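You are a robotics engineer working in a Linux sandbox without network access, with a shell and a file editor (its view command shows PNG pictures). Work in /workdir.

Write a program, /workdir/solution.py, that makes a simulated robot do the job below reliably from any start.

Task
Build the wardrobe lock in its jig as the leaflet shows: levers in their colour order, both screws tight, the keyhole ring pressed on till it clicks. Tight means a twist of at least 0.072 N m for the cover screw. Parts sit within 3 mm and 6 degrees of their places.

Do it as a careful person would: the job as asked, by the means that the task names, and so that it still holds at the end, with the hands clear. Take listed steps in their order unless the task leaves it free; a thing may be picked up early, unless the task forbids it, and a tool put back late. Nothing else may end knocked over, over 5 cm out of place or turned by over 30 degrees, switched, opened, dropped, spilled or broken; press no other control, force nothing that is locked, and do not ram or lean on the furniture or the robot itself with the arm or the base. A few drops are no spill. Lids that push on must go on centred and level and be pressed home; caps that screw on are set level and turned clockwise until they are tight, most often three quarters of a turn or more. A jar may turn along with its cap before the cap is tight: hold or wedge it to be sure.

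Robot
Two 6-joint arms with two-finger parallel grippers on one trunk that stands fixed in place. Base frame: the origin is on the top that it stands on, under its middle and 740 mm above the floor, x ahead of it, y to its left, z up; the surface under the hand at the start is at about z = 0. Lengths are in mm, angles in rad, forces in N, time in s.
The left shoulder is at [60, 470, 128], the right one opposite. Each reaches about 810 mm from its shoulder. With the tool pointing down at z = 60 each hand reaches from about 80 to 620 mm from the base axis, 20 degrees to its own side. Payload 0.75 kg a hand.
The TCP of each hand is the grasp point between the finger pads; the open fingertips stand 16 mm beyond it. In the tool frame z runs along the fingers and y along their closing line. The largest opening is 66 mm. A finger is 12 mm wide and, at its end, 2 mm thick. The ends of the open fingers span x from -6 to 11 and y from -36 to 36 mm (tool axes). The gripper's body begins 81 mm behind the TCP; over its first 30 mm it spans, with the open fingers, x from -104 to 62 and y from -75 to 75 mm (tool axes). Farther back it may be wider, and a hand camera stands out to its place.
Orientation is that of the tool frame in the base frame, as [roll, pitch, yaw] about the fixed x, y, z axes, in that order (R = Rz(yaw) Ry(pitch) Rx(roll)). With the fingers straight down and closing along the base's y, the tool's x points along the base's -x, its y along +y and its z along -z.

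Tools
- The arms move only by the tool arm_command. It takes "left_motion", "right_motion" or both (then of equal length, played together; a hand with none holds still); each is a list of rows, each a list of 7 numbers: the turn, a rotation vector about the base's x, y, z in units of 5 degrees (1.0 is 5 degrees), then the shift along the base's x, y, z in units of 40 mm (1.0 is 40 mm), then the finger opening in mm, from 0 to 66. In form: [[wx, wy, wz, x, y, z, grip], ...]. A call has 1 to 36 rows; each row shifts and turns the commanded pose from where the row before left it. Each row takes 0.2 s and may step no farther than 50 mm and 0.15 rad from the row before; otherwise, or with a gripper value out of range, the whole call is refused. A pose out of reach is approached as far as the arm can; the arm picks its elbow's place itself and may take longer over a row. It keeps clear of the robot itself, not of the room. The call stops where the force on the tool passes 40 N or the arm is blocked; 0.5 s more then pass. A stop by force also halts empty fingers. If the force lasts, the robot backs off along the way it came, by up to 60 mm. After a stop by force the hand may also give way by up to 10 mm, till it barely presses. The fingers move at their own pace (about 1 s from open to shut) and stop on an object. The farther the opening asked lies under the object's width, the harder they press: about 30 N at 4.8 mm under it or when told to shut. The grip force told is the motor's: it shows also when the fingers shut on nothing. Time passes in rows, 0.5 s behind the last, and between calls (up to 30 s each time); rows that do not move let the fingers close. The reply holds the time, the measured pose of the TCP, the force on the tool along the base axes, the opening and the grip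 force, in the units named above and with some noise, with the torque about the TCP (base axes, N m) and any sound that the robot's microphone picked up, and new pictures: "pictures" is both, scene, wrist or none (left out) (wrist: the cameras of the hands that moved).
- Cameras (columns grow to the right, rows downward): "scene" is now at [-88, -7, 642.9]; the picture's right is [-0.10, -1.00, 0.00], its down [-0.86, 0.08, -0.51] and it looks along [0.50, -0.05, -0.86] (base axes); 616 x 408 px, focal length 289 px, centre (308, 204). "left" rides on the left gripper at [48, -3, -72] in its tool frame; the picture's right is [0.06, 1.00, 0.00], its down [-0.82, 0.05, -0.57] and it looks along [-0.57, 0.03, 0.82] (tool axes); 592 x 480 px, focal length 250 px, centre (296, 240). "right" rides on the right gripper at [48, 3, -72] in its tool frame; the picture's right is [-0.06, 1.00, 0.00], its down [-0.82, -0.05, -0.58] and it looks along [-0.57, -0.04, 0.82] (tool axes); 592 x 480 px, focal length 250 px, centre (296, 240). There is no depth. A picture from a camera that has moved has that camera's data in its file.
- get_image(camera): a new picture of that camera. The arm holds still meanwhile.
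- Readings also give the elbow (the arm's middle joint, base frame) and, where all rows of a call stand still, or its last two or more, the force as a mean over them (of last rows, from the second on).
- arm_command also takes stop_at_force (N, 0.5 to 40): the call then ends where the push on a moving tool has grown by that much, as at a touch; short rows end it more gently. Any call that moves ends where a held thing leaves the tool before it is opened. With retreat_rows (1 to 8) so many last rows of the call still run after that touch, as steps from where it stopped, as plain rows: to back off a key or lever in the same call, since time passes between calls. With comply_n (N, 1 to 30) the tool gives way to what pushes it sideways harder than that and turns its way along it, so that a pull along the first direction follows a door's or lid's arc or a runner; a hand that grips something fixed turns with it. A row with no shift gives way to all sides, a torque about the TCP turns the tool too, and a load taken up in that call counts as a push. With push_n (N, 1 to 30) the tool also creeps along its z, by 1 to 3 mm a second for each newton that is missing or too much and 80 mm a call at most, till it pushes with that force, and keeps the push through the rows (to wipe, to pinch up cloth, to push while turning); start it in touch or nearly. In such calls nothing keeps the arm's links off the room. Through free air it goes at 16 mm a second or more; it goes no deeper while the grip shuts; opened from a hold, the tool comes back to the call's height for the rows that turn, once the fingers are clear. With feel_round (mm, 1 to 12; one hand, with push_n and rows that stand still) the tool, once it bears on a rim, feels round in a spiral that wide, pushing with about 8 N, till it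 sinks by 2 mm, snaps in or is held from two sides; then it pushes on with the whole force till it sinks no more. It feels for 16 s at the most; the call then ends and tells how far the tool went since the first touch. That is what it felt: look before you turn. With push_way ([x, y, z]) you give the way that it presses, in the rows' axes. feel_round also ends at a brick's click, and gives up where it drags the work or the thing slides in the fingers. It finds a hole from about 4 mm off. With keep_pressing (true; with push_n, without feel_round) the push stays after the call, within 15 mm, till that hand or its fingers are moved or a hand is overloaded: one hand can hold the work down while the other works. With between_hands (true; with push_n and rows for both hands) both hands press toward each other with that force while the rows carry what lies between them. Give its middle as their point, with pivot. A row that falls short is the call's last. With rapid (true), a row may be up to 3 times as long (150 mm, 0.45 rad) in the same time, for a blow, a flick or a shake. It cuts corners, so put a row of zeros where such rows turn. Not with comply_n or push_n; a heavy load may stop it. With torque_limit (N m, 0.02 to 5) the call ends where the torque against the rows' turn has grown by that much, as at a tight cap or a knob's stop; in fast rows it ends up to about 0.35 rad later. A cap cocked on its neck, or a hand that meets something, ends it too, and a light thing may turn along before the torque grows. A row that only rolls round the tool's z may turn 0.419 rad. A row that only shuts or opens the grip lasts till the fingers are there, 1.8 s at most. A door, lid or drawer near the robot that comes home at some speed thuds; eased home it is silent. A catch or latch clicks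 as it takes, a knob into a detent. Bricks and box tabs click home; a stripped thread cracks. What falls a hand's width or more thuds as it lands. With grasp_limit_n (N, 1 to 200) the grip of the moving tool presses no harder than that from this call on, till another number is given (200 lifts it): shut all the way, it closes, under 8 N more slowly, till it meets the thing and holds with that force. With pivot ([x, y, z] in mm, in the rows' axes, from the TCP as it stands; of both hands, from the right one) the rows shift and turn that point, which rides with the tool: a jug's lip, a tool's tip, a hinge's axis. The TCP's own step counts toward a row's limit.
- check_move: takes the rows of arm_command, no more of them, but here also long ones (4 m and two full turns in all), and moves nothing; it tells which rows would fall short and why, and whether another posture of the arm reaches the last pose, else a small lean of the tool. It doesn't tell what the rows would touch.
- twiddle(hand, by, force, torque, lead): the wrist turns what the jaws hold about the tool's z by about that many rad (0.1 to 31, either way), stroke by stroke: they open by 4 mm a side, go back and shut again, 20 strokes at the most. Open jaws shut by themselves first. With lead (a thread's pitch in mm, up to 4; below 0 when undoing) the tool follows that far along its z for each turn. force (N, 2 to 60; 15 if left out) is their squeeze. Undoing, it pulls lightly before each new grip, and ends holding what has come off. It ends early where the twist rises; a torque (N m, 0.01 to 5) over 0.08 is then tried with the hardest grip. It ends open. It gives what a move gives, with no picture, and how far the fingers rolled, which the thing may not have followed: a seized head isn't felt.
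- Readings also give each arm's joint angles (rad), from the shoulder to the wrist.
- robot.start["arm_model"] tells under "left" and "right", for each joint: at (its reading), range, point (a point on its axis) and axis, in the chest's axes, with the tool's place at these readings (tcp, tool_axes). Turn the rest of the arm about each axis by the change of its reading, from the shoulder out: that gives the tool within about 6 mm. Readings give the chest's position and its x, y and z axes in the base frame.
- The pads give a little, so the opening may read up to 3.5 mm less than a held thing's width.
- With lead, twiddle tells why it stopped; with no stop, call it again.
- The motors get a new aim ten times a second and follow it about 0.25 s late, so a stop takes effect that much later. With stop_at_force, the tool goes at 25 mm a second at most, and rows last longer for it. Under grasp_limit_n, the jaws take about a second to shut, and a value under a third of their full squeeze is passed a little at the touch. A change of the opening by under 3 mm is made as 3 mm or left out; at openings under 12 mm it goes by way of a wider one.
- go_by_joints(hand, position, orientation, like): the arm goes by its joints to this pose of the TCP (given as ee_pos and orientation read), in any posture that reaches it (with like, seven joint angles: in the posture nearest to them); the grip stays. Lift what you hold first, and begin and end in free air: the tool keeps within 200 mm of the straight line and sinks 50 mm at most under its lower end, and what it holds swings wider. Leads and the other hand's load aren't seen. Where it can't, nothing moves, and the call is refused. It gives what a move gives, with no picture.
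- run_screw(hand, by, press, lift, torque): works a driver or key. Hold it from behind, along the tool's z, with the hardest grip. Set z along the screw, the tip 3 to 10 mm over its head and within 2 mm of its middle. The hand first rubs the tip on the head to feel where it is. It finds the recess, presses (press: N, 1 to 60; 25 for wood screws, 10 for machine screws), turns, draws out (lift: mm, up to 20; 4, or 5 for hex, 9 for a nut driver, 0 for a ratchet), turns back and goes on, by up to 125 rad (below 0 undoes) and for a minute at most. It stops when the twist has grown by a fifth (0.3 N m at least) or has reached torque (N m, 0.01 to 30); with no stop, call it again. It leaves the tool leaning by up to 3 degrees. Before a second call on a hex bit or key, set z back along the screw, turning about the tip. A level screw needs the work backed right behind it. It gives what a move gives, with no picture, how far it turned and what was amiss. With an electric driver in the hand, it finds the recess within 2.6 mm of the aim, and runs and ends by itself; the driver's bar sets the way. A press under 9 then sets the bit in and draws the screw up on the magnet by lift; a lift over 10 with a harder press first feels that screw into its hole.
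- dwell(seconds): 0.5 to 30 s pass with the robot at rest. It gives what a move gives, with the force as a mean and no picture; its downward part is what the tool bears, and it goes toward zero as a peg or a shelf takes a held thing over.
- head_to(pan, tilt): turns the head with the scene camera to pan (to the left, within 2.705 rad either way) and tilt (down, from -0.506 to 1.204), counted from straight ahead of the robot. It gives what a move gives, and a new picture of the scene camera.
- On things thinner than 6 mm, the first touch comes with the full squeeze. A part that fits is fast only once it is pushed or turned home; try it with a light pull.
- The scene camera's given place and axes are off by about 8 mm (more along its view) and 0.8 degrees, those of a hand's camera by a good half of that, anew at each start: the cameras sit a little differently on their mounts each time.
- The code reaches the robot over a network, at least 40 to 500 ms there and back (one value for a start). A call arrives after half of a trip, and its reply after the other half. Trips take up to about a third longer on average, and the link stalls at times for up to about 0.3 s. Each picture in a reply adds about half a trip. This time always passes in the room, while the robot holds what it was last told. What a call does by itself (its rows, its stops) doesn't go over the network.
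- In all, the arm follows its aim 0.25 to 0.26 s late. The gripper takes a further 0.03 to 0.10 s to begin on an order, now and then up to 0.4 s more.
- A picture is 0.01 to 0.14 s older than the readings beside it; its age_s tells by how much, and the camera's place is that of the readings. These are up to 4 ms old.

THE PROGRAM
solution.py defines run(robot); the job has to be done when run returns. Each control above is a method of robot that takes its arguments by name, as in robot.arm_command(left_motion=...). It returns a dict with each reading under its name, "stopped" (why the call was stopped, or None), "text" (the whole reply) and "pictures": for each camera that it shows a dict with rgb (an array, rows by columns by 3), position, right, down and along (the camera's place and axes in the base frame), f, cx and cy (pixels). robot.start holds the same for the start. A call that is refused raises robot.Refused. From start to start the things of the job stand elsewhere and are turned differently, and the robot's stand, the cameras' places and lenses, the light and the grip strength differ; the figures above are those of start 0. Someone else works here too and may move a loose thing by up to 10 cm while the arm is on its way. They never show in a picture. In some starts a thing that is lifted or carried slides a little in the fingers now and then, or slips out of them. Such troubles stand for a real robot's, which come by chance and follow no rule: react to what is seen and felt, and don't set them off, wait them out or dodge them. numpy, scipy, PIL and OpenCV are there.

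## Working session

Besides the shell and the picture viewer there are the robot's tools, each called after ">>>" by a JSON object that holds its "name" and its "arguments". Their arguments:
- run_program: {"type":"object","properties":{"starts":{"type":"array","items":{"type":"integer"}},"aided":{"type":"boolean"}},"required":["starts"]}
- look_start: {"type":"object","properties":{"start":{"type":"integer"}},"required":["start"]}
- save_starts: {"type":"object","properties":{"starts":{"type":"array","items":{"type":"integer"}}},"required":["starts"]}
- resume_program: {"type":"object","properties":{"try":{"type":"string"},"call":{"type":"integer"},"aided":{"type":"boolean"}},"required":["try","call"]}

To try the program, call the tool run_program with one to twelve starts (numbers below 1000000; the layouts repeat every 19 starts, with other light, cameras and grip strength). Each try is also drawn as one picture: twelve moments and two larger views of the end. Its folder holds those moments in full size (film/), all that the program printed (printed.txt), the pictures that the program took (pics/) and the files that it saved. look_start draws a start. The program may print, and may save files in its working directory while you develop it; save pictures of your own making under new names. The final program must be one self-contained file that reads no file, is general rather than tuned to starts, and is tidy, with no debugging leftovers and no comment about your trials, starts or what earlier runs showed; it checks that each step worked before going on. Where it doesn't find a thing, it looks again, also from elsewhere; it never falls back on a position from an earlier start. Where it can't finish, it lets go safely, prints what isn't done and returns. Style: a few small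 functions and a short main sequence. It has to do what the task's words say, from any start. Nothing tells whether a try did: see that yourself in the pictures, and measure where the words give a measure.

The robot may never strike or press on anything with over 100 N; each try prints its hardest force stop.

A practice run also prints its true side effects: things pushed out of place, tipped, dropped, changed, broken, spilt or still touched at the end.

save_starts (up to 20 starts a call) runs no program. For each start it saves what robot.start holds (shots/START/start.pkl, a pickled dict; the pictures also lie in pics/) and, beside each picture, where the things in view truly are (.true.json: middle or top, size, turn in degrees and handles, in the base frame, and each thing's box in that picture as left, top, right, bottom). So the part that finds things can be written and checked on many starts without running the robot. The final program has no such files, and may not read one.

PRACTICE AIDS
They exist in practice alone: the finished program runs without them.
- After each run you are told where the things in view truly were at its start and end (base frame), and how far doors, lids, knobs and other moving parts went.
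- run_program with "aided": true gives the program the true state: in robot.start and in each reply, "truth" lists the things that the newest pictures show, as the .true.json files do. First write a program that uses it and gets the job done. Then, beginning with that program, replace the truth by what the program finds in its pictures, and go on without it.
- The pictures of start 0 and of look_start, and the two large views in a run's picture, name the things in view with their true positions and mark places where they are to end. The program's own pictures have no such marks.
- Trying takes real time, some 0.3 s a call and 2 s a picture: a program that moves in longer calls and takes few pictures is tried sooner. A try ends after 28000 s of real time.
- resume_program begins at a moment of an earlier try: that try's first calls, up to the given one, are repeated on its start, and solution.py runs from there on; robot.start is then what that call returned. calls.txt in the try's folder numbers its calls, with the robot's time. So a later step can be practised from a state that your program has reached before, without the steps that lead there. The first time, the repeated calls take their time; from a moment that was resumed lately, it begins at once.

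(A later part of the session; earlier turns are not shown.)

```bash
cd /workdir && cat src/00_head.py src/10_geometry.py src/20_shape.py src/22_loft.py src/25_parts.py src/27_catalog.py
```

```text
"""Builds the six-lever wardrobe lock in its jig.

Every part is found by fitting its edges to the hand cameras' pictures. The jig is the
world's reference: seeing it calibrates each arm, and every part is steered onto its
seat by measuring the held part and the jig in the same picture.
Lengths are in mm. Poses are 4x4 matrices.
"""
from contextlib import suppress
from copy import copy
from dataclasses import dataclass, replace
from functools import cache, cached_property
from itertools import product
from types import SimpleNamespace

import cv2
import numpy as np
from scipy.interpolate import PchipInterpolator
from scipy.optimize import least_squares
from scipy.spatial.transform import Rotation

inv = np.linalg.inv
norm = np.linalg.norm
rad = np.radians


# ---------------------------------------------------------------- poses

def pose(p=(0, 0, 0), R=np.eye(3)):
    T = np.eye(4)
    T[:3, :3], T[:3, 3] = R, p
    return T


def shift(x=0.0, y=0.0, z=0.0):
    return pose((x, y, z))


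def turn(axis, degrees):
    """Turn about 'x', 'y', 'z' or a unit vector."""
    axis = np.eye(3)["xyz".index(axis)] if isinstance(axis, str) else np.asarray(axis)
    return pose(R=cv2.Rodrigues(axis * rad(degrees))[0])


def from_twist(x):
    return pose(x[:3], cv2.Rodrigues(np.array(x[3:], float))[0])


def to_twist(T):
    return np.r_[T[:3, 3], Rotation.from_matrix(T[:3, :3]).as_rotvec()]


def apply(T, points):
    return np.asarray(points, float) @ T[:3, :3].T + T[:3, 3]


def unit(v):
    return v / np.maximum(norm(v, axis=-1, keepdims=True), 1e-9)


def yaw_of(T):
    return np.degrees(np.arctan2(T[1, 0], T[0, 0]))


def tilt_of(T):
    return np.degrees(np.arccos(np.clip(T[2, 2], -1, 1)))


def spread(xy, z, tilt, yaw):
    """Standard deviations of a pose, from mm and degrees."""
    return np.array([xy, xy, z, rad(tilt), rad(tilt), rad(yaw)])


# ---------------------------------------------------------------- shapes

def arc(x, y, r, a0=0, a1=360):
    a = rad(np.linspace(a0, a1, int(abs(a1 - a0) / 22.5) + 1))
    return [(x + r * c, y + r * s) for c, s in zip(np.cos(a), np.sin(a))]


def box(x0, x1, y0, y1, r=0):
    if not r:
        return [(x0, y0), (x1, y0), (x1, y1), (x0, y1)]
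    return (arc(x1 - r, y0 + r, r, -90, 0) + arc(x1 - r, y1 - r, r, 0, 90)
            + arc(x0 + r, y1 - r, r, 90, 180) + arc(x0 + r, y0 + r, r, 180, 270))


def loop(outline, z):
    return [(x, y, z) for x, y in list(outline) + [outline[0]]]


def sample_line(line, step):
    """Points along a polyline, with their tangents."""
    line = np.array(line, float)
    legs = np.diff(line, axis=0)
    ends = np.cumsum(norm(legs, axis=1))
    count = max(1, int(ends[-1] / step + 0.37))
    at = (np.arange(count) + 0.47) * ends[-1] / count
    leg = np.searchsorted(ends, at)
    along = unit(legs)[leg]
    return line[leg + 1] - along * (ends[leg] - at)[:, None], along


class Shape:
    """A rigid thing's edges, and its solid as a height field to tell what it hides.

    slabs: (z0, z1, outline, *holes). lathes: (x, y, bore, [(radius, z), ...]) from the foot
    up. lines: further edges as polylines. Foot edges are left out unless feet is set.
    """

    def __init__(self, slabs=(), lathes=(), lines=(), step=1.5, feet=True, cell=0.25):
        self.slabs, self.lathes, self.step, self.cell = slabs, lathes, step, cell
        lines = list(lines)
        for z0, z1, *outlines in slabs:
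            lines += [loop(o, z) for o in outlines for z in ((z0, z1) if feet else (z1,))]
        samples = [sample_line(line, step) for line in lines]
        for x, y, bore, profile in lathes:
            for r, z in [profile[0], profile[-1]] + [(bore, profile[-1][1])] * bool(bore):
                a = np.linspace(0, 2 * np.pi, int(r * 3.1) + 6, endpoint=False)
                c, s, o = np.cos(a), np.sin(a), np.zeros_like(a)
                samples.append((np.c_[x + r * c, y + r * s, z + o], np.c_[-s, c, o]))
        self.points, self.tangents = (np.vstack(part) for part in zip(*samples))

    def edges(self, eye):
        """Edge points and tangents seen from eye, with the outlines of the round parts."""
        samples = [(self.points, self.tangents)]
        for x, y, _, profile in self.lathes:
            to_eye = eye[:2] - (x, y)
            for (r0, z0), (r1, z1) in zip(profile, profile[1:]):
                if z1 - z0 < 1.4:
                    continue
                cosine = (r0 + (r1 - r0) * (eye[2] - z0) / (z1 - z0)) / max(norm(to_eye), 1e-6)
                for side in (-1, 1) if abs(cosine) < 0.9 else ():
                    a = np.arctan2(to_eye[1], to_eye[0]) + side * np.arccos(cosine)
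                    ends = [(x + r * np.cos(a), y + r * np.sin(a), z) for r, z in ((r0, z0), (r1, z1))]
                    samples.append(sample_line(ends, min(self.step, 1.5)))
        return (np.vstack(part) for part in zip(*samples))

    @cached_property
    def solid(self):
        corners = [self.points] + [[(x + k * r, y + k * r, z) for r, z in profile for k in (-1, 1)]
                                   for x, y, _, profile in self.lathes]
        low, high = np.vstack(corners).min(0) - 1, np.vstack(corners).max(0) + 1
        size = ((high - low)[1::-1] / self.cell).astype(int) + 2
        top, bottom = np.full(size, -1e3, "f4"), np.full(size, 1e3, "f4")
        slabs = list(self.slabs)
        for x, y, bore, profile in self.lathes:
            for (r0, z0), (r1, z1) in zip(profile, profile[1:]):
                slabs.append((z0, z1, arc(x, y, min(r0, r1)), *[arc(x, y, bore)] * bool(bore)))
        for z0, z1, *outlines in slabs:
            mask = np.zeros(size, "u1")
            cv2.fillPoly(mask, [np.int32(np.round((np.array(o) - low[:2]) / self.cell)) for o in outlines], 1)
            mask = (cv2.erode(mask, np.ones((3, 3))) > 0) & (z1 > z0)
            top[mask], bottom[mask] = np.maximum(top[mask], z1), np.minimum(bottom[mask], z0)
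        return low, high, top, bottom

    @cached_property
    def roof(self):
        return cv2.dilate(self.solid[2], cv2.getStructuringElement(cv2.MORPH_ELLIPSE, (9, 9)))

    def depth(self, points):
        """How far the deepest of the points (in this shape's frame) lies under the solid's top."""
        cell = ((points[:, :2] - self.solid[0][:2]) / self.cell + 0.5).astype(int)
        inside = ((cell >= 0) & (cell < self.roof.shape[::-1])).all(1)
        return np.max(self.roof[cell[inside, 1], cell[inside, 0]] - points[inside, 2], initial=-1e3)

    def hides(self, points, eye):
        """Which of the points (in this shape's frame) the solid hides from eye."""
        low, high, top, bottom = self.solid
        ray = eye - points
        ray[np.abs(ray) < 1e-9] = 1e-9
        a, b = (low - points) / ray, (high - points) / ray
        near = np.minimum(a, b).max(1).clip(0, 1)
        far = np.maximum(a, b).min(1).clip(0, 1)
        hidden = np.zeros(len(points), bool)
        crossing = far > near
        t = near[crossing, None] + (far - near)[crossing, None] * np.linspace(0.02, 1, 40) ** 1.5
        p = points[crossing, None] + ray[crossing, None] * t[..., None]
        cell = ((p[..., :2] - low[:2]) / self.cell + 0.5).astype(int)
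        i, j = cell[..., 1], cell[..., 0]
        hidden[crossing] = ((p[..., 2] < top[i, j] - 0.1) & (p[..., 2] > bottom[i, j] + 0.1)).any(1)
        return hidden


class Loft(Shape):
    """A smooth body along z. Each section is z, radius and how far its flanks and corners bulge.

    Its edges are its outline and the sections listed in seams.
    """

    def __init__(self, sections, seams):
        a = np.linspace(0, 2 * np.pi, 49)
        knots = np.r_[0, np.cumsum(norm(np.diff(sections, axis=0), axis=1))]

        def rings(at):
            z, r, bulge = PchipInterpolator(knots, sections)(at).T[..., None]
            r = r * (1 + bulge * (np.sin(2 * a) ** 2 + np.sin(a) ** 2))
            return np.dstack([r * np.cos(a), r * np.sin(a), z + 0 * a])
        super().__init__(lathes=[(0, 0, 0, [(r, z) for z, r, _ in sections])])
        self.skin = rings(np.linspace(0, knots[-1], int(knots[-1] / 2)))
        self.normals = unit(np.cross(*np.gradient(self.skin, axis=(1, 0))))
        self.seams = [sample_line(ring, self.step) for ring in rings(knots[seams])]

    def edges(self, eye):
        facing = (self.normals * (eye - self.skin)).sum(2)
        samples, skin = list(self.seams), np.dstack([self.skin, self.normals, facing])
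        for a, b in ((skin[:, :-1], skin[:, 1:]), (skin[:-1], skin[1:])):
            crossing = a[..., 6] * b[..., 6] < 0
            a, b = a[crossing], b[crossing]
            outline = a + (b - a) * a[:, 6:] / (a - b)[:, 6:]
            samples.append((outline[:, :3], unit(np.cross(outline[:, 3:6], eye - outline[:, :3]))))
        return (np.vstack(part) for part in zip(*samples))


# ---------------------------------------------------------------- the parts
# The lock's frame has its origin under the middle of the case and x toward the levers' pivot.

PIVOT, KEY, GUIDE, BOSSES = (32, 10), (0, -16.5), (-31, -6.3), [(41, -18), (-41, -18)]
FLOOR, RIM, LEAF = 3.0, 21.0, 2.4


def pin(x, y, r, tip, z0, z1, taper=3.0):
    return x, y, 0, [(r, z0), (r, z1 - taper), (tip, z1)]


def uprights(outline, z0, z1):
    return [[(x, y, z0), (x, y, z1)] for x, y in outline]


def jig_shape():
    pins = [(36, 33.3), (-36, 33.3), (36, -33.3), (-36, -33.3), (-56.4, -13.95), (56.4, -12.1)]
    mark = [(-88.9, 9.95), (-67.7, 0.45), (-67.7, 19.45)]
    return Shape([(-10.5, -0.8, box(-89.8, 89.8, -51.3, 51.3))], [pin(x, y, 3.8, 2.15, 0, 9.7, 8.3) for x, y in pins],
                 [loop(mark, 0.25), loop(arc(-78, -40, 7.7), 0.9), loop(arc(78, 40, 7.7), 0.9)], 2.5, False)


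def case_shape():
    inner = [(-49, 26), (49, 26), (49, -26), (-49, -26), (-49, -0.3)]
    wall = ([(-52, -0.3)] + arc(-48.7, -25.7, 3.3, 180, 270) + arc(48.7, -25.7, 3.3, -90, 0)
            + arc(48.7, 25.7, 3.3, 0, 90) + arc(-48.7, 25.7, 3.3, 90, 180)
            + [(-52, 20.6), (-49, 20.6)] + inner)
    posts = [pin(*PIVOT, 2.9, 2.1, FLOOR, 29), pin(*KEY, 2.9, 2.1, FLOOR, 17.5), pin(*GUIDE, 2.4, 1.5, FLOOR, 17.5)]
    bosses = [(x, y, 2.1, [(5.1, FLOOR), (5.1, RIM)]) for x, y in BOSSES]
    lines = [loop(box(-52, 52, -29, 29, 3.3), 0.6), [(x, y, FLOOR) for x, y in inner]]
    return Shape([(0, RIM, wall)], posts + bosses, lines, 2, False)


def bolt_shape():
    plate = [(-26.8, -10), (6.5, -10), (6.5, -5), (15.8, -5), (15.8, -10), (55, -10), (55, 10), (-26.8, 10)]
    head, stump = box(-55, -26.8, -9.7, 9.7), box(-0.4, 2.7, -0.6, 2.6)
    return Shape([(0, 3, plate, box(38, 47.7, -3.15, 3.15)), (0, 16.9, head), (3, 17.3, stump)],
                 lines=uprights(head, 0, 16.9) + uprights(stump, 3, 17.3))


def lever_shape(belly):
    """A lever with its origin in the pivot hole. Its belly and its gate go with its colour."""
    gate = belly - 15.6
    outline = (arc(0, 0, 9, -85, 85) + [(-21.6, 11)] + arc(-52, 8, 3, 90, 180) + arc(-52, -8, 3, 180, 270)
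               + [(-45, -11), (-37, -belly), (-27, -belly), (-17.5, -10.2)])
    window = [(-46.7, -3.75), (-36.8, -3.75), (-36.8, gate - 1), (-32.8, gate - 1), (-32.8, -5), (-25.9, -5),
              (-25.9, 6.3), (-32.8, 6.3), (-32.8, gate + 1), (-36.8, gate + 1), (-36.8, 4.65), (-46.7, 4.65)]
    return Shape([(0, LEAF, outline, window, arc(0, 0, 3.3))], (), [[(-20.9, -10, LEAF), (-20.9, 10, LEAF)]], 1.2, False)


def cover_shape():
    holes = [arc(*PIVOT, 3.3), arc(*KEY, 6.25)] + [arc(x, y, 2.5) for x, y in BOSSES]
    return Shape([(0, 2, box(-52, 52, -29, 29, 3.4), *holes)], feet=False)


JIG, CASE, BOLT, COVER = jig_shape(), case_shape(), bolt_shape(), cover_shape()
TRAYS = Shape([(-12, 0, box(-345, -135, -55, 136)), (-12, -2, box(-114, 114, 100, 150)), (-12, 0, box(135, 286, -60, 175)),
               (0, 10, box(162, 255, 56, 64)), (0, 10, box(172, 249, 119, 149))]
              + [(0, 10, box(x - 25, x + 25, y - 5.5, y + 5.5)) for x in (-286, -186) for y in (-20, 40, 100)], cell=0.5)
BARREL = Shape(lathes=[(0, 0, 3.05, [(5.9, 0), (5.9, 26.7), (5.1, 28)])], lines=[loop(arc(0, 0, 5.9), 26.7)])
SLEEVE = Shape(lathes=[(0, 0, 2.6, [(5.35, 0), (5.35, 17)])])
RING = Shape(lathes=[(0, 0, 6.1, [(10.9, 0), (10.9, 6.8), (9.9, 8)])], lines=[loop(arc(0, 0, 10.9), 6.8), loop(arc(0, 0, 6.1), 0)])
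SCREW = Shape(lathes=[(0, 0, 0, [(1.4, 0), (2.05, 0.6), (2.05, 9.6), (4.15, 9.6), (4.15, 12.8), (3.1, 14)])],
              lines=[loop(arc(0, 0, 4.15), z) for z in (9.6, 12.8)], step=1)
SCREWDRIVER = Loft([(0, 0.7, 0), (5, 2.75, 0), (14, 2.75, 0), (99.9, 2.75, 0)]
                   + [(z, r, 0.08) for z, r in ((100.4, 7.4), (103.4, 11.55), (108.4, 12.4), (115, 11.6), (124.7, 11.75),
                                                (142, 14.3), (165, 15.1), (186.5, 15.3), (196, 14), (201.5, 9.1), (204, 1))],
                   seams=[2, 8, 11])


@dataclass(eq=False)
class Part:
    """What the program knows of a part. Points are in the part's own frame."""
    name: str
    shape: Shape
    seat: np.ndarray  # its pose in the lock
    entry: float  # how far above its seat it first meets the lock
    keys: list  # the points that have to be lined up
    grip: tuple  # the point between the pads
    depth: float  # how far the fingertips reach past that point
    width: float
    paint: tuple  # its tint against that of wood
    patch: list  # points that show the paint
    size: tuple  # the length and breadth of the painted patch
    levels: tuple  # heights at which it may rest
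    rests: tuple = (np.eye(4),)  # the ways it may lie
    leans: tuple = ()  # further tilts that it may have
    holds: tuple = ()  # other places to grip it, from grip, that serve to move it out of a corner
    thickness: float = 0  # its width when it is gripped by its faces
    round: bool = False
    play: float = 0.5  # how well it has to be lined up
    leeway: float = 1.6  # how far from its seat it may seem to sit
    plain: float = 0.58  # the least belief in a fit that shows the part plainly
    fallen: bool = False

    @property
    def middle(self):
        return np.mean(self.patch, 0)

    @property
    def opening(self):
        """How wide the fingers open to take it."""
        return min(OPEN, self.width + APPROACH)


STEEL, BRASS = (-0.35, -0.07, 0.25), (0.33, 0.35, 0.3)
LEVERS = [("red", 16, (0.35, -0.75, -0.17)), ("white", 13, (-0.34, -0.08, 0.55)), ("blue", 18, (-0.87, -0.19, -0.05)),
          ("purple", 14, (-0.54, -0.76, -0.05)), ("green", 17, (-0.39, 0.58, -0.15)), ("black", 15, (-0.34, -0.13, -0.4))]
PROPPED = [turn("x", a) @ turn("y", b) for a in (-7, 0, 7) for b in (-7, 0, 7)]


def dots(xs, ys, z):
    return [(x, y, z) for x in xs for y in ys]


LEVER_HEEL = dots((-16, -11, -6), (-5, 0, 5), 2)


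def list_parts():
    """The parts in the leaflet's order."""
    rolled = [turn("x", a) for a in (-45, -33, -20, 0, 20, 33, 45)]
    parts = [
        Part("case", CASE, np.eye(4), 9.7, dots((-25, 25), [0], 0), (0, 0, 15), 6, 58,
             STEEL, dots(range(-30, 31, 15), (-9, 0, 14), FLOOR), (104, 58), (0, 10), leans=PROPPED,
             holds=dots((-25, 25), [0], 0), thickness=RIM, play=0.8),
        Part("bolt", BOLT, shift(-11, 10, FLOOR), 26, [(-41, 0, 0), (15, 0, 0)], (-50, 0, 11), 4, 19.6,
             STEEL, dots((-15, 10, 22, 32), (-2, 6), 3) + dots((-48, -36), (-5, 5), 17), (110, 20), (0, 12, 22),
             leans=PROPPED, holds=[(16, 0, 0), (36, 0, -8), (75, 0, -8)], thickness=17),
        Part("key barrel", BARREL, shift(*KEY, FLOOR), 14.5, [(0, 0, 0)], (0, 0, 22), 4.5, 12,
             BRASS, loop(arc(0, 0, 4.2), 28), (12, 12), (0, 10), thickness=28, round=True, plain=0.52),
        Part("guide sleeve", SLEEVE, shift(*GUIDE, FLOOR), 14.5, [(0, 0, 0)], (0, 0, 13.5), 3.5, 10.7,
             (-0.26, -0.07, -0.5), loop(arc(0, 0, 4), 17), (11, 11), (0, 10), thickness=17, round=True)]
    for i, (colour, belly, paint) in enumerate(LEVERS):
        z = FLOOR + 3 + LEAF * i
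        parts.append(Part(colour + " lever", lever_shape(belly), shift(*PIVOT, z), 29 - z, [(0, 0, 0)], (-5, 0, 1.2), 3, 19,
                          paint, dots([-51], (-6, 0, 6), 2) + dots((-44, -36, -28), (-8, 8.3), 2), (34, 24), (0, 12, 22),
                          leans=rolled, holds=[(-44, 0, 0)], thickness=LEAF))
    parts.append(Part("cover", COVER, shift(z=RIM), 10, [(*KEY, 0), (*PIVOT, 0)], (0, 0, 1), 4, 58,
                      STEEL, dots((-40, -20, 0, 20, 42), (-5, 3, 20), 2), (104, 58), (0, 12, 22),
                      leans=PROPPED, holds=dots((-25, 25, -44, 44), [0], 0), thickness=2))
    for side, boss in zip(("first", "second"), BOSSES):
        parts.append(Part(side + " screw", SCREW, shift(*boss, RIM - 2.7), 4.7, [(0, 0, 0)], (0, 0, 11.5), 2.5, 8.6,
                          (-0.27, -0.03, 0.1), [(0, 0, z) for z in (3, 5, 7, 10, 11, 12)], (14, 7), (0, 10),
                          rests=[shift(z=1.9) @ turn("y", 75)], thickness=14, round=True, leeway=2.6, plain=0.5))
    parts.append(Part("keyhole ring", RING, shift(*KEY, RIM + 2), 8, [(0, 0, 0)], (0, 0, 4.5), 3, 22,
                      BRASS, loop(arc(0, 0, 8), 8), (22, 22), (0, 10), thickness=8, round=True, leeway=2.3, plain=0.52))
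    return parts


def resting(part, R):
    """The pose of the part turned by R with its lowest point on the table."""
    return shift(z=-apply(R, part.shape.points)[:, 2].min()) @ R


def tumbled(part, on_jig):
    """The part as it may lie after a fall."""
    if part is DRIVER:
        turns = [turn("y", a) for a in (-95, -87, -80)]
    elif part.round:
        turns = [turn("y", a) for a in {RING: (0, 30, 90, 180), SCREW: (0, 40, 64, 77, 180), SLEEVE: (0, 30, 60, 90),
                                        BARREL: (0, 30, 60, 90, 120)}[part.shape]]
    else:
        turns = [turn("x", a) for a in (0, -22, 22, 180, 160, 200)] + [turn("y", a) for a in (-15, 15)]
        turns += [turn("x", a) for a in (-90, -55, 55, 90) if part.width < 30]
    return replace(part, rests=[resting(part, R) for R in turns], levels=(2, 13, 24, 35) if on_jig else (0, 13), leans=PROPPED, fallen=True)


def kinds(part, T):
    """The part with its usual grip and, if it lies on its side, with a grip from face to face at its upper edge."""
    if not part.thickness or abs(T[2, 1]) < 0.74:
        return [part]
    return [part, replace(part, width=part.thickness, round=False, holds=dots((-3, 3), [0], 0) if part.round else part.holds[:1],
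                          grip=(part.grip[0], np.sign(T[2, 1]) * (part.width / 2 - 4), part.thickness / 2))]


DRIVER = Part("screwdriver", SCREWDRIVER, shift(53, 12, 13) @ turn("z", 180), 0, [(0, 0, 0)], (0, 0, 165), 8, 31.3,
              (-0.39, -0.04, -0.2), dots([13], (-6, 0, 6), 135) + dots([14], (-6, 0, 6), 176), (62, 32), (0,),
              rests=[shift(z=6) @ turn("y", -87)], plain=0.43)
```

```bash
cd /workdir && cat src/30_view.py src/32_search.py src/35_fingers.py src/40_kin.py
```

```text
# ---------------------------------------------------------------- pictures and edge fits

class View:
    """A picture with the pose of its camera, and masks of what the fingers leave free and of what is new in it."""

    def __init__(self, picture, camera=None):
        self.rgb, self.f = picture["rgb"], picture["f"]
        self.centre = np.array([picture["cx"], picture["cy"]]) - 0.5
        axes = np.array([picture["right"], picture["down"], picture["along"]]).T
        self.camera = pose(picture["position"], axes) if camera is None else camera
        self.free, self.fresh = np.ones((2, *self.rgb.shape[:2]), "u1")
        self.arm = self.tool = None
        image = cv2.GaussianBlur(self.rgb.astype("f4"), (0, 0), 0.7)
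        self.level = np.median(image[:200:3, ::3])
        self.log = np.log(image + 0.5 * self.level + 2)
        grain = norm(np.diff(self.log[:200:2], axis=1), axis=2)
        self.faint = max(0.03, 3.5 * np.median(grain))
        self.fields = {}

    @property
    def eye(self):
        return self.camera[:3, 3]

    @cached_property
    def tint(self):
        """Each pixel's warmth (red over blue), greenness and brightness, as logarithms."""
        r, g, b = np.moveaxis(np.log(cv2.GaussianBlur(self.rgb.astype("f4"), (0, 0), 0.8) + 0.06 * self.level + 1), 2, 0)
        return np.dstack([r - b, 2 * g - r - b, (r + g + b) / 3]).astype("f4")

    @cached_property
    def contrast(self):
        """The tint less that of the bare wood nearby."""
        warmth, green, _ = np.moveaxis(self.tint, 2, 0)
        wood = ((warmth - 0.12) / 0.2).clip(0, 1) ** 2 * (np.abs(green - 0.08) < 0.11) * self.free
        sums = np.dstack([self.tint * wood[..., None], wood]).astype("f4")
        sums = cv2.blur(sums, (51, 51)) + 0.15 * sums.mean((0, 1)) + 1e-6
        return self.tint - sums[..., :3] / sums[..., 3:]

    @cached_property
    def specks(self):
        """How much each pixel looks like a small grey thing: colder than wood, with edges that run every way."""
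        def blur(image, by):
            return cv2.GaussianBlur(image.astype("f4"), (0, 0), by)
        slope = np.dstack(np.gradient(self.tint[..., 2]))
        dx, dy = np.moveaxis(slope / (norm(slope, axis=2, keepdims=True) + 0.06), 2, 0)
        xx, yy, xy = blur(dx * dx, 3.5), blur(dy * dy, 3.5), blur(dx * dy, 3.5)
        grey = (blur(self.contrast[..., 0], 1.5) / -0.2).clip(0, 1)
        return blur(grey, 2) * (xx + yy - np.hypot(xx - yy, 2 * xy)) * cv2.erode(self.free, np.ones((9, 9)))

    def compare(self, before):
        """Count as new only what differs from an earlier view from about the same place."""
        ground = np.array([self.on_plane(self.centre + (u, v), 15) for u in (-150, 150) for v in (-150, 0)])
        warp = cv2.getPerspectiveTransform(*(view.project(ground).astype("f4") for view in (before, self)))
        old = cv2.warpPerspective(before.log, warp, self.free.shape[::-1], borderMode=cv2.BORDER_REPLICATE)
        new = self.log - np.median((self.log - old)[self.free > 0], 0)
        gap = np.maximum(new - cv2.dilate(old, np.ones((3, 3))), cv2.erode(old, np.ones((3, 3))) - new).max(2)
        changed = cv2.blur((gap / self.faint).clip(0, 2), (3, 3)) > 0.9
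        self.fresh = cv2.dilate(changed * self.free, np.ones((5, 5)))

    def likeness(self, paint, points):
        """How well the picture has the paint's contrast at the points, from 0 to 1."""
        pixels, hue = self.project(points), np.array(paint[:2])
        contrast = self.sample(self.contrast, pixels)
        if norm(hue) > 0.45:  # a strong colour may be stronger still
            contrast[..., :2] /= np.maximum(1, contrast[..., :2] @ hue / (hue @ hue))[..., None]
        off = (contrast - paint) / np.r_[0.06 + 0.33 * np.abs(hue), 0.38]
        return np.exp(-0.5 * (off ** 2).sum(-1)) * self.sample(self.free, pixels, cv2.INTER_NEAREST)

    def paint_at(self, points):
        return np.median(self.sample(self.contrast, self.project([points]))[0], 0)

    def project(self, points):
        p = apply(inv(self.camera), points)
        return self.f * p[..., :2] / np.maximum(p[..., 2:], 1) + self.centre

    def on_plane(self, pixel, z):
        ray = self.camera[:3, :3] @ np.r_[(pixel - self.centre) / self.f, 1]
        return self.eye + ray * (z - self.eye[2]) / min(ray[2], -0.05)

    def sample(self, image, pixels, how=cv2.INTER_LINEAR):
        return cv2.remap(image, pixels.astype("f4"), None, how)

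    def sees(self, points):
        pixels = self.project(points).reshape(1, -1, 2)
        inside = ((pixels > 3) & (pixels < np.array(self.free.shape[::-1]) - 4)).all(2)
        return (inside & (self.sample(self.free, pixels, cv2.INTER_NEAREST) > 0))[0]

    def edge_field(self, slack):
        """For eight directions: how sure it is that such an edge passes near each pixel."""
        if slack not in self.fields:
            dx, dy = (cv2.Sobel(self.log, cv2.CV_32F, 1 - k, k) / 8 for k in (0, 1))
            xx, yy, xy = (dx * dx).sum(2), (dy * dy).sum(2), (dx * dy).sum(2)
            power, way = xx + yy, 0.5 * np.arctan2(2 * xy, xx - yy)
            ridge = power > 0.4 * cv2.dilate(power, np.ones((3, 3)))
            strength = self.fresh * ridge * power / (power + (1.5 * self.faint) ** 2)
            near = cv2.getStructuringElement(cv2.MORPH_ELLIPSE, (2 * int(slack) + 1,) * 2)
            layers = []
            for k in range(8):
                layer = cv2.dilate(strength * np.cos(way - k * np.pi / 8).astype("f4") ** 8, near)
                layer = cv2.GaussianBlur(layer, (0, 0), 0.5 * slack)
                layer -= 0.5 * cv2.blur(layer, (25, 25))
                layer[self.free == 0] = layer[:, [0, -1]] = layer[[0, -1]] = 0.2
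                layers.append(layer)
            self.fields[slack] = np.array(layers)
        return self.fields[slack]

    def find_edges(self, pixels, normals, reach):
        """Offset of the likeliest edge along each normal, and its strength from 0 to 1."""
        s = np.arange(-np.ceil(2 * reach) - 1, np.ceil(2 * reach) + 1.1, 0.5)
        line = pixels[:, None] + normals[:, None] * s[:, None]
        across = normals[:, None, ::-1] * (1, -1)
        profile = sum(self.sample(self.log, line + k * across) for k in (-1, 0, 1)) / 3
        slope = norm(profile[:, 2:] - profile[:, :-2], axis=2)
        before, here, after = slope[:, :-2], slope[:, 1:-1], slope[:, 2:]
        strength = (here >= before) * (here > after) * here ** 2 / (here ** 2 + self.faint ** 2)
        liking = strength * here ** 0.3 * np.exp(-0.5 * (s[2:-2] / reach) ** 2)
        best = np.arange(len(pixels)), liking.argmax(1)
        bend = np.minimum(before[best] + after[best] - 2 * here[best], -1e-6)
        offset = s[2:-2][best[1]] + np.clip(0.25 * (before[best] - after[best]) / bend, -0.3, 0.3)
        return offset, strength[best] * self.sample(self.fresh, pixels[None], cv2.INTER_NEAREST)[0]


def visible_edges(view, shape, T, others=(), cropped=True):
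    """The shape's edge points and tangents that the view shows, in the shape's frame."""
    eye = apply(inv(T), view.eye)
    points, tangents = shape.edges(eye)
    keep = norm(np.cross(tangents, unit(points - eye)), axis=1) > 0.25
    if cropped:
        keep &= view.sees(apply(T, points))
    for other, place in [(shape, T), *others]:
        if keep.any():
            keep[keep] = ~other.hides(apply(inv(place) @ T, points[keep]), apply(inv(place), view.eye))
    return points[keep], tangents[keep]


def edge_terms(view, points, tangents, T, reach):
    """Pixel offsets to the edges found, their strengths, and their slopes to a twist of T."""
    seen = inv(view.camera) @ T
    p = apply(seen, points)
    pixels = view.f * p[:, :2] / p[:, 2:] + view.centre
    t = tangents @ seen[:3, :3].T
    normals = unit(t[:, :2] - p[:, :2] / p[:, 2:] * t[:, 2:])[:, ::-1] * (1, -1)
    offset, strength = view.find_edges(pixels, normals, reach)
    slope = np.c_[normals, -(normals * p[:, :2]).sum(1) / p[:, 2]] * view.f / p[:, 2:] @ seen[:3, :3]
    return offset, strength, np.c_[slope, np.cross(points, slope)]


class Fit:
    """A fitted pose T, with the share of its edges that were found (score), their number and
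    the information matrix about a twist of T."""

    def __init__(self, T, score=0.0, count=0, information=np.zeros((6, 6))):
        self.T, self.score, self.count, self.information = T, score, count, information
        self.merit = score * count / (count + 10)


def fit_edges(views, shape, T, sigma, others=(), reaches=(4, 3, 2, 1.5, 1, 1, 0.7, 0.7), about=None):
    """Fit the shape's pose from the guess T, which is good to sigma in the frame about."""
    frame = np.eye(4) if about is None else inv(T) @ about
    R, lever = frame[:3, :3], np.cross(np.eye(3), frame[:3, 3])
    to_frame = np.block([[R.T, -R.T @ lever], [np.zeros((3, 3)), R.T]]) / np.array(sigma)[:, None]
    prior, guess = to_frame.T @ to_frame, T
    for i, reach in enumerate(reaches):
        if i % 3 == 0:
            shown = [(view, *visible_edges(view, shape, T, others)) for view in views]
        terms = [edge_terms(*seen, T, reach) for seen in shown if len(seen[1])]
        if not terms:
            return Fit(guess)
        offset, strength, slope = (np.concatenate(part) for part in zip(*terms))
        step, away = np.zeros(6), to_twist(inv(guess) @ T)
        for _ in range(3):
            weight = strength / (1 + ((offset - slope @ step) / (0.6 * reach)) ** 2) ** 2 / max(1, reach) ** 2
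            information = slope.T * weight @ slope
            step = np.linalg.solve(information + prior, slope.T @ (weight * offset) - prior @ away)
        T = T @ from_twist(step)
    score = np.mean(strength * np.exp(-0.5 * ((offset - slope @ step) / 0.7) ** 2))
    return Fit(T, score, len(offset), information)


def search_edges(view, shape, guesses, offsets, others=(), slack=1.5, keep=3):
    """The poses, among the guesses shifted by the offsets, whose edges match the picture best."""
    field, found = view.edge_field(slack), []
    moves = (offsets @ view.camera[:3, :3]).astype("f4")

    def match(p, layer, moves):
        x, y, z = p.T.astype("f4")[:, None] + moves.T[..., None]
        u, v = ((w / z * view.f + float(c) + 0.5).astype("i4").clip(0, n - 1) for w, c, n in zip((x, y), view.centre, field.shape[::-1]))
        return field.take((layer * field.shape[1] + v) * field.shape[2] + u).mean(1)

    for T in guesses:
        points, tangents = visible_edges(view, shape, T, others, cropped=False)
        thin = slice(None, None, len(points) // 120 + 1)
        seen = inv(view.camera) @ T
        p, t = apply(seen, points[thin]), tangents[thin] @ seen[:3, :3].T
        if len(p) < 6 or p[:, 2].min() < 20:
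            continue
        way = t[:, :2] - p[:, :2] / p[:, 2:] * t[:, 2:]
        layer = np.round(np.arctan2(way[:, 0], -way[:, 1]) * 8 / np.pi).astype("i4") % 8
        thin = slice(None, None, len(p) // 35 + 1)
        likely = match(p[thin], layer[thin], moves).argsort()[-100:]
        score, near = match(p, layer, moves[likely]), offsets[likely]
        for _ in range(keep):
            best = score.argmax()
            found.append((score[best], pose(near[best]) @ T))
            score[norm(near - near[best], axis=1) < 2 * slack * p[0, 2] / view.f + 1] = -1
    return [T for _, T in sorted(found, key=lambda hit: -hit[0])[:keep]]


def lattice(span, step, heights=(0,)):
    """Offsets within a level disc, at each of the heights."""
    line = np.arange(-(span // step), span // step + 0.5) * step
    grid = np.stack(np.meshgrid(line, line, heights), -1).reshape(-1, 3)
    return grid[norm(grid[:, :2], axis=1) <= span + step / 2]


def locate(views, shape, guesses, span, sigma, others=(), heights=(0,), keep=3):
    """Search round the guesses in the first view, then fit the best matches to all. Returns the best fit."""
    view = views[0]
    per_pixel = max(20, apply(inv(view.camera), guesses[0][:3, 3])[2]) / view.f
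    step = max(1.5 * per_pixel, span / 25)
    slack = min(4, max(1.5, round(step / per_pixel)))
    matches = search_edges(view, shape, guesses, lattice(span, step, heights), others, slack, keep)
    reaches = (slack + len(views), slack + len(views) - 1, 2, 1.5, 1, 1, 0.7, 0.7)
    fits = [fit_edges(views, shape, T, sigma, others, reaches, pose(apply(T, shape.points.mean(0)))) for T in matches]
    return max(fits, key=lambda fit: fit.merit, default=Fit(guesses[0]))


# ---------------------------------------------------------------- the fingers

# Sections through a finger in the tool's frame: z, x from, x to, y from, y to (y from its pad).
FINGER = np.array([(16, -1.6, 8.2, 0, 1.69), (-30, -18.65, 17.35, 4.77, 21.8),
                   (-46, -25.5, 27, 6.4, 25), (-60, -31.5, 23.5, 8, 24)])


def finger_corners(width):
    """Corners of the sections, by finger and section."""
    corners = np.array([[(x, y + width / 2, z) for x in (x0, x1) for y in (y0, y1)] for z, x0, x1, y0, y1 in FINGER])
    return np.array([corners, corners * (1, -1, 1)])


def finger_outline(width):
    """Points and tangents of the fingers' outline, as a shape gives them."""
    lines = []
    for tip, root in finger_corners(width)[:, :2]:
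        lines += [[tip[0] + (tip[0] - root[0]) * k for k in (-0.04, -1.3)], [root[3], tip[3] + (root[3] - tip[3]) * 0.04]]
    ends = [sample_line(tip[[2, 0]] + (tip[[0, 2]] - tip[[2, 0]]) * 0.15, 0.9) for tip in finger_corners(width)[:, 0]]
    return (np.vstack(part) for part in zip(*[sample_line(line, 2) for line in lines], *ends))


def find_mount(picture, mount, width):
    """Correct the camera's pose in the tool's frame by the fingers' outline in its picture."""
    view = View(picture, mount)
    points, tangents = finger_outline(width)
    grey = np.log(cv2.GaussianBlur(view.rgb.astype("f4").mean(2), (0, 0), 1.5) + 0.3 * view.level)
    dx, dy = cv2.Sobel(grey, cv2.CV_32F, 1, 0), cv2.Sobel(grey, cv2.CV_32F, 0, 1)
    pixels = view.project(points)
    normals = unit(view.project(points + tangents) - pixels)[:, ::-1] * (1, -1)
    middles = view.project(finger_corners(width)[:, :2].mean((1, 2)))[(points[:, 1] < 0).astype(int)]
    normals *= np.sign(((pixels - middles) * normals).sum(1))[:, None]
    moves = lattice(14, 1, np.arange(-14, 15))
    pixels = view.project(points[::2] + moves[:, None])
    brighter = view.sample(dx, pixels) * normals[::2, 0] + view.sample(dy, pixels) * normals[::2, 1]
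    T = pose(moves[np.tanh(brighter).mean(1).argmax()])
    outline = SimpleNamespace(edges=lambda eye: (points, tangents), hides=lambda p, eye: np.zeros(len(p), bool))
    fit = fit_edges([view], outline, T, spread(4, 4, 0.4, 0.4), reaches=(4, 3, 2, 2, 1.5, 1, 1, 0.8, 0.8))
    return inv(fit.T) @ mount, fit.score


def mask_fingers(view, tool, width):
    for finger in apply(tool, finger_corners(width)):
        for piece in zip(finger, finger[1:]):
            cv2.fillConvexPoly(view.free, cv2.convexHull(np.int32(view.project(np.vstack(piece)).round())), 0)
    view.free = cv2.erode(view.free, np.ones((7, 7)))


@cache
def finger_points(width):
    """Points all through the lowest 28 mm of both fingers."""
    z, a, b = (v.reshape(-1, 1) for v in np.meshgrid([0, 2, 4, 7, 10, 14, 20, 28], np.linspace(0, 1, 7), [0, 0.5, 1]))
    z, x0, x1, y0, y1 = (FINGER[0] + (FINGER[1] - FINGER[0]) * z / 46).T
    points = np.c_[x0 + (x1 - x0) * a[:, 0], width / 2 + y0 + (y1 - y0) * b[:, 0], z]
    return np.vstack([points, points * (1, -1, 1)])


# ---------------------------------------------------------------- kinematics

TIP = np.array([3.3, 0.0, 16.0])
DOWN = turn("y", 180)


def spin_z(a):
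    c, s = np.cos(a), np.sin(a)
    return np.array([[c, -s, 0], [s, c, 0], [0, 0, 1]])


def spin_y(a):
    c, s = np.cos(a), np.sin(a)
    return np.array([[c, 0, s], [0, 1, 0], [-s, 0, c]])


class Chain:
    """An arm's six joints: waist, shoulder, elbow and a spherical wrist."""

    def __init__(self, start, hand):
        model = start["arm_model"][hand]
        points = np.array(model["point"]) + start["chest position"]
        self.shoulder, elbow, wrist = points[1], points[3], points[5]
        self.sense = np.sign(model["axis"][0][2])
        self.upper, self.fore = norm(elbow - self.shoulder), norm(wrist - elbow)
        self.hand = norm(np.array(model["tcp"]) + start["chest position"] - wrist)
        upper = elbow - self.shoulder
        out = np.cross(model["axis"][1], (0, 0, 1))
        self.crank = np.arctan2(upper @ out, upper[2]) - model["at"][1]

    def frames(self, q):
        """The joints' places and axes, and the tool's pose."""
        s = self.sense
        waist = spin_z(s * q[0])
        elbow = self.shoulder + waist @ spin_y(q[1] + self.crank)[:, 2] * self.upper
        fore = waist @ spin_y(q[1] + q[2])
        wrist = elbow + fore[:, 2] * self.fore
        rolled = fore @ spin_z(s * q[3])
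        R = rolled @ spin_y(q[4]) @ spin_z(s * q[5])
        places = np.array([self.shoulder, self.shoulder, elbow, wrist, wrist, wrist])
        axes = np.array([(0, 0, s), waist[:, 1], waist[:, 1], s * fore[:, 2], rolled[:, 1], s * R[:, 2]])
        return places, axes, pose(wrist + R[:, 2] * self.hand, R)

    def tool(self, q):
        return self.frames(q)[2]

    def joints(self, T, roll=0.0):
        """The elbow-up joint angles for a tool pose, with the last one nearest to roll."""
        d = T[:3, 3] - T[:3, 2] * self.hand - self.shoulder
        bearing, reach, a, b = np.arctan2(d[1], d[0]), norm(d), self.upper, self.fore
        bend = np.arccos(np.clip((reach ** 2 - a ** 2 - b ** 2) / (2 * a * b), -1, 1))
        lean = np.arctan2(norm(d[:2]), d[2]) - np.arctan2(b * np.sin(bend), a + b * np.cos(bend))
        W = (spin_z(bearing) @ spin_y(lean + bend)).T @ T[:3, :3]
        s = self.sense
        last = s * np.arctan2(W[2, 1], -W[2, 0])
        return np.array([s * bearing, lean - self.crank, bend + self.crank, s * np.arctan2(W[1, 2], W[0, 2]),
                         np.arccos(np.clip(W[2, 2], -1, 1)), roll + (last - roll + np.pi) % (2 * np.pi) - np.pi])
```

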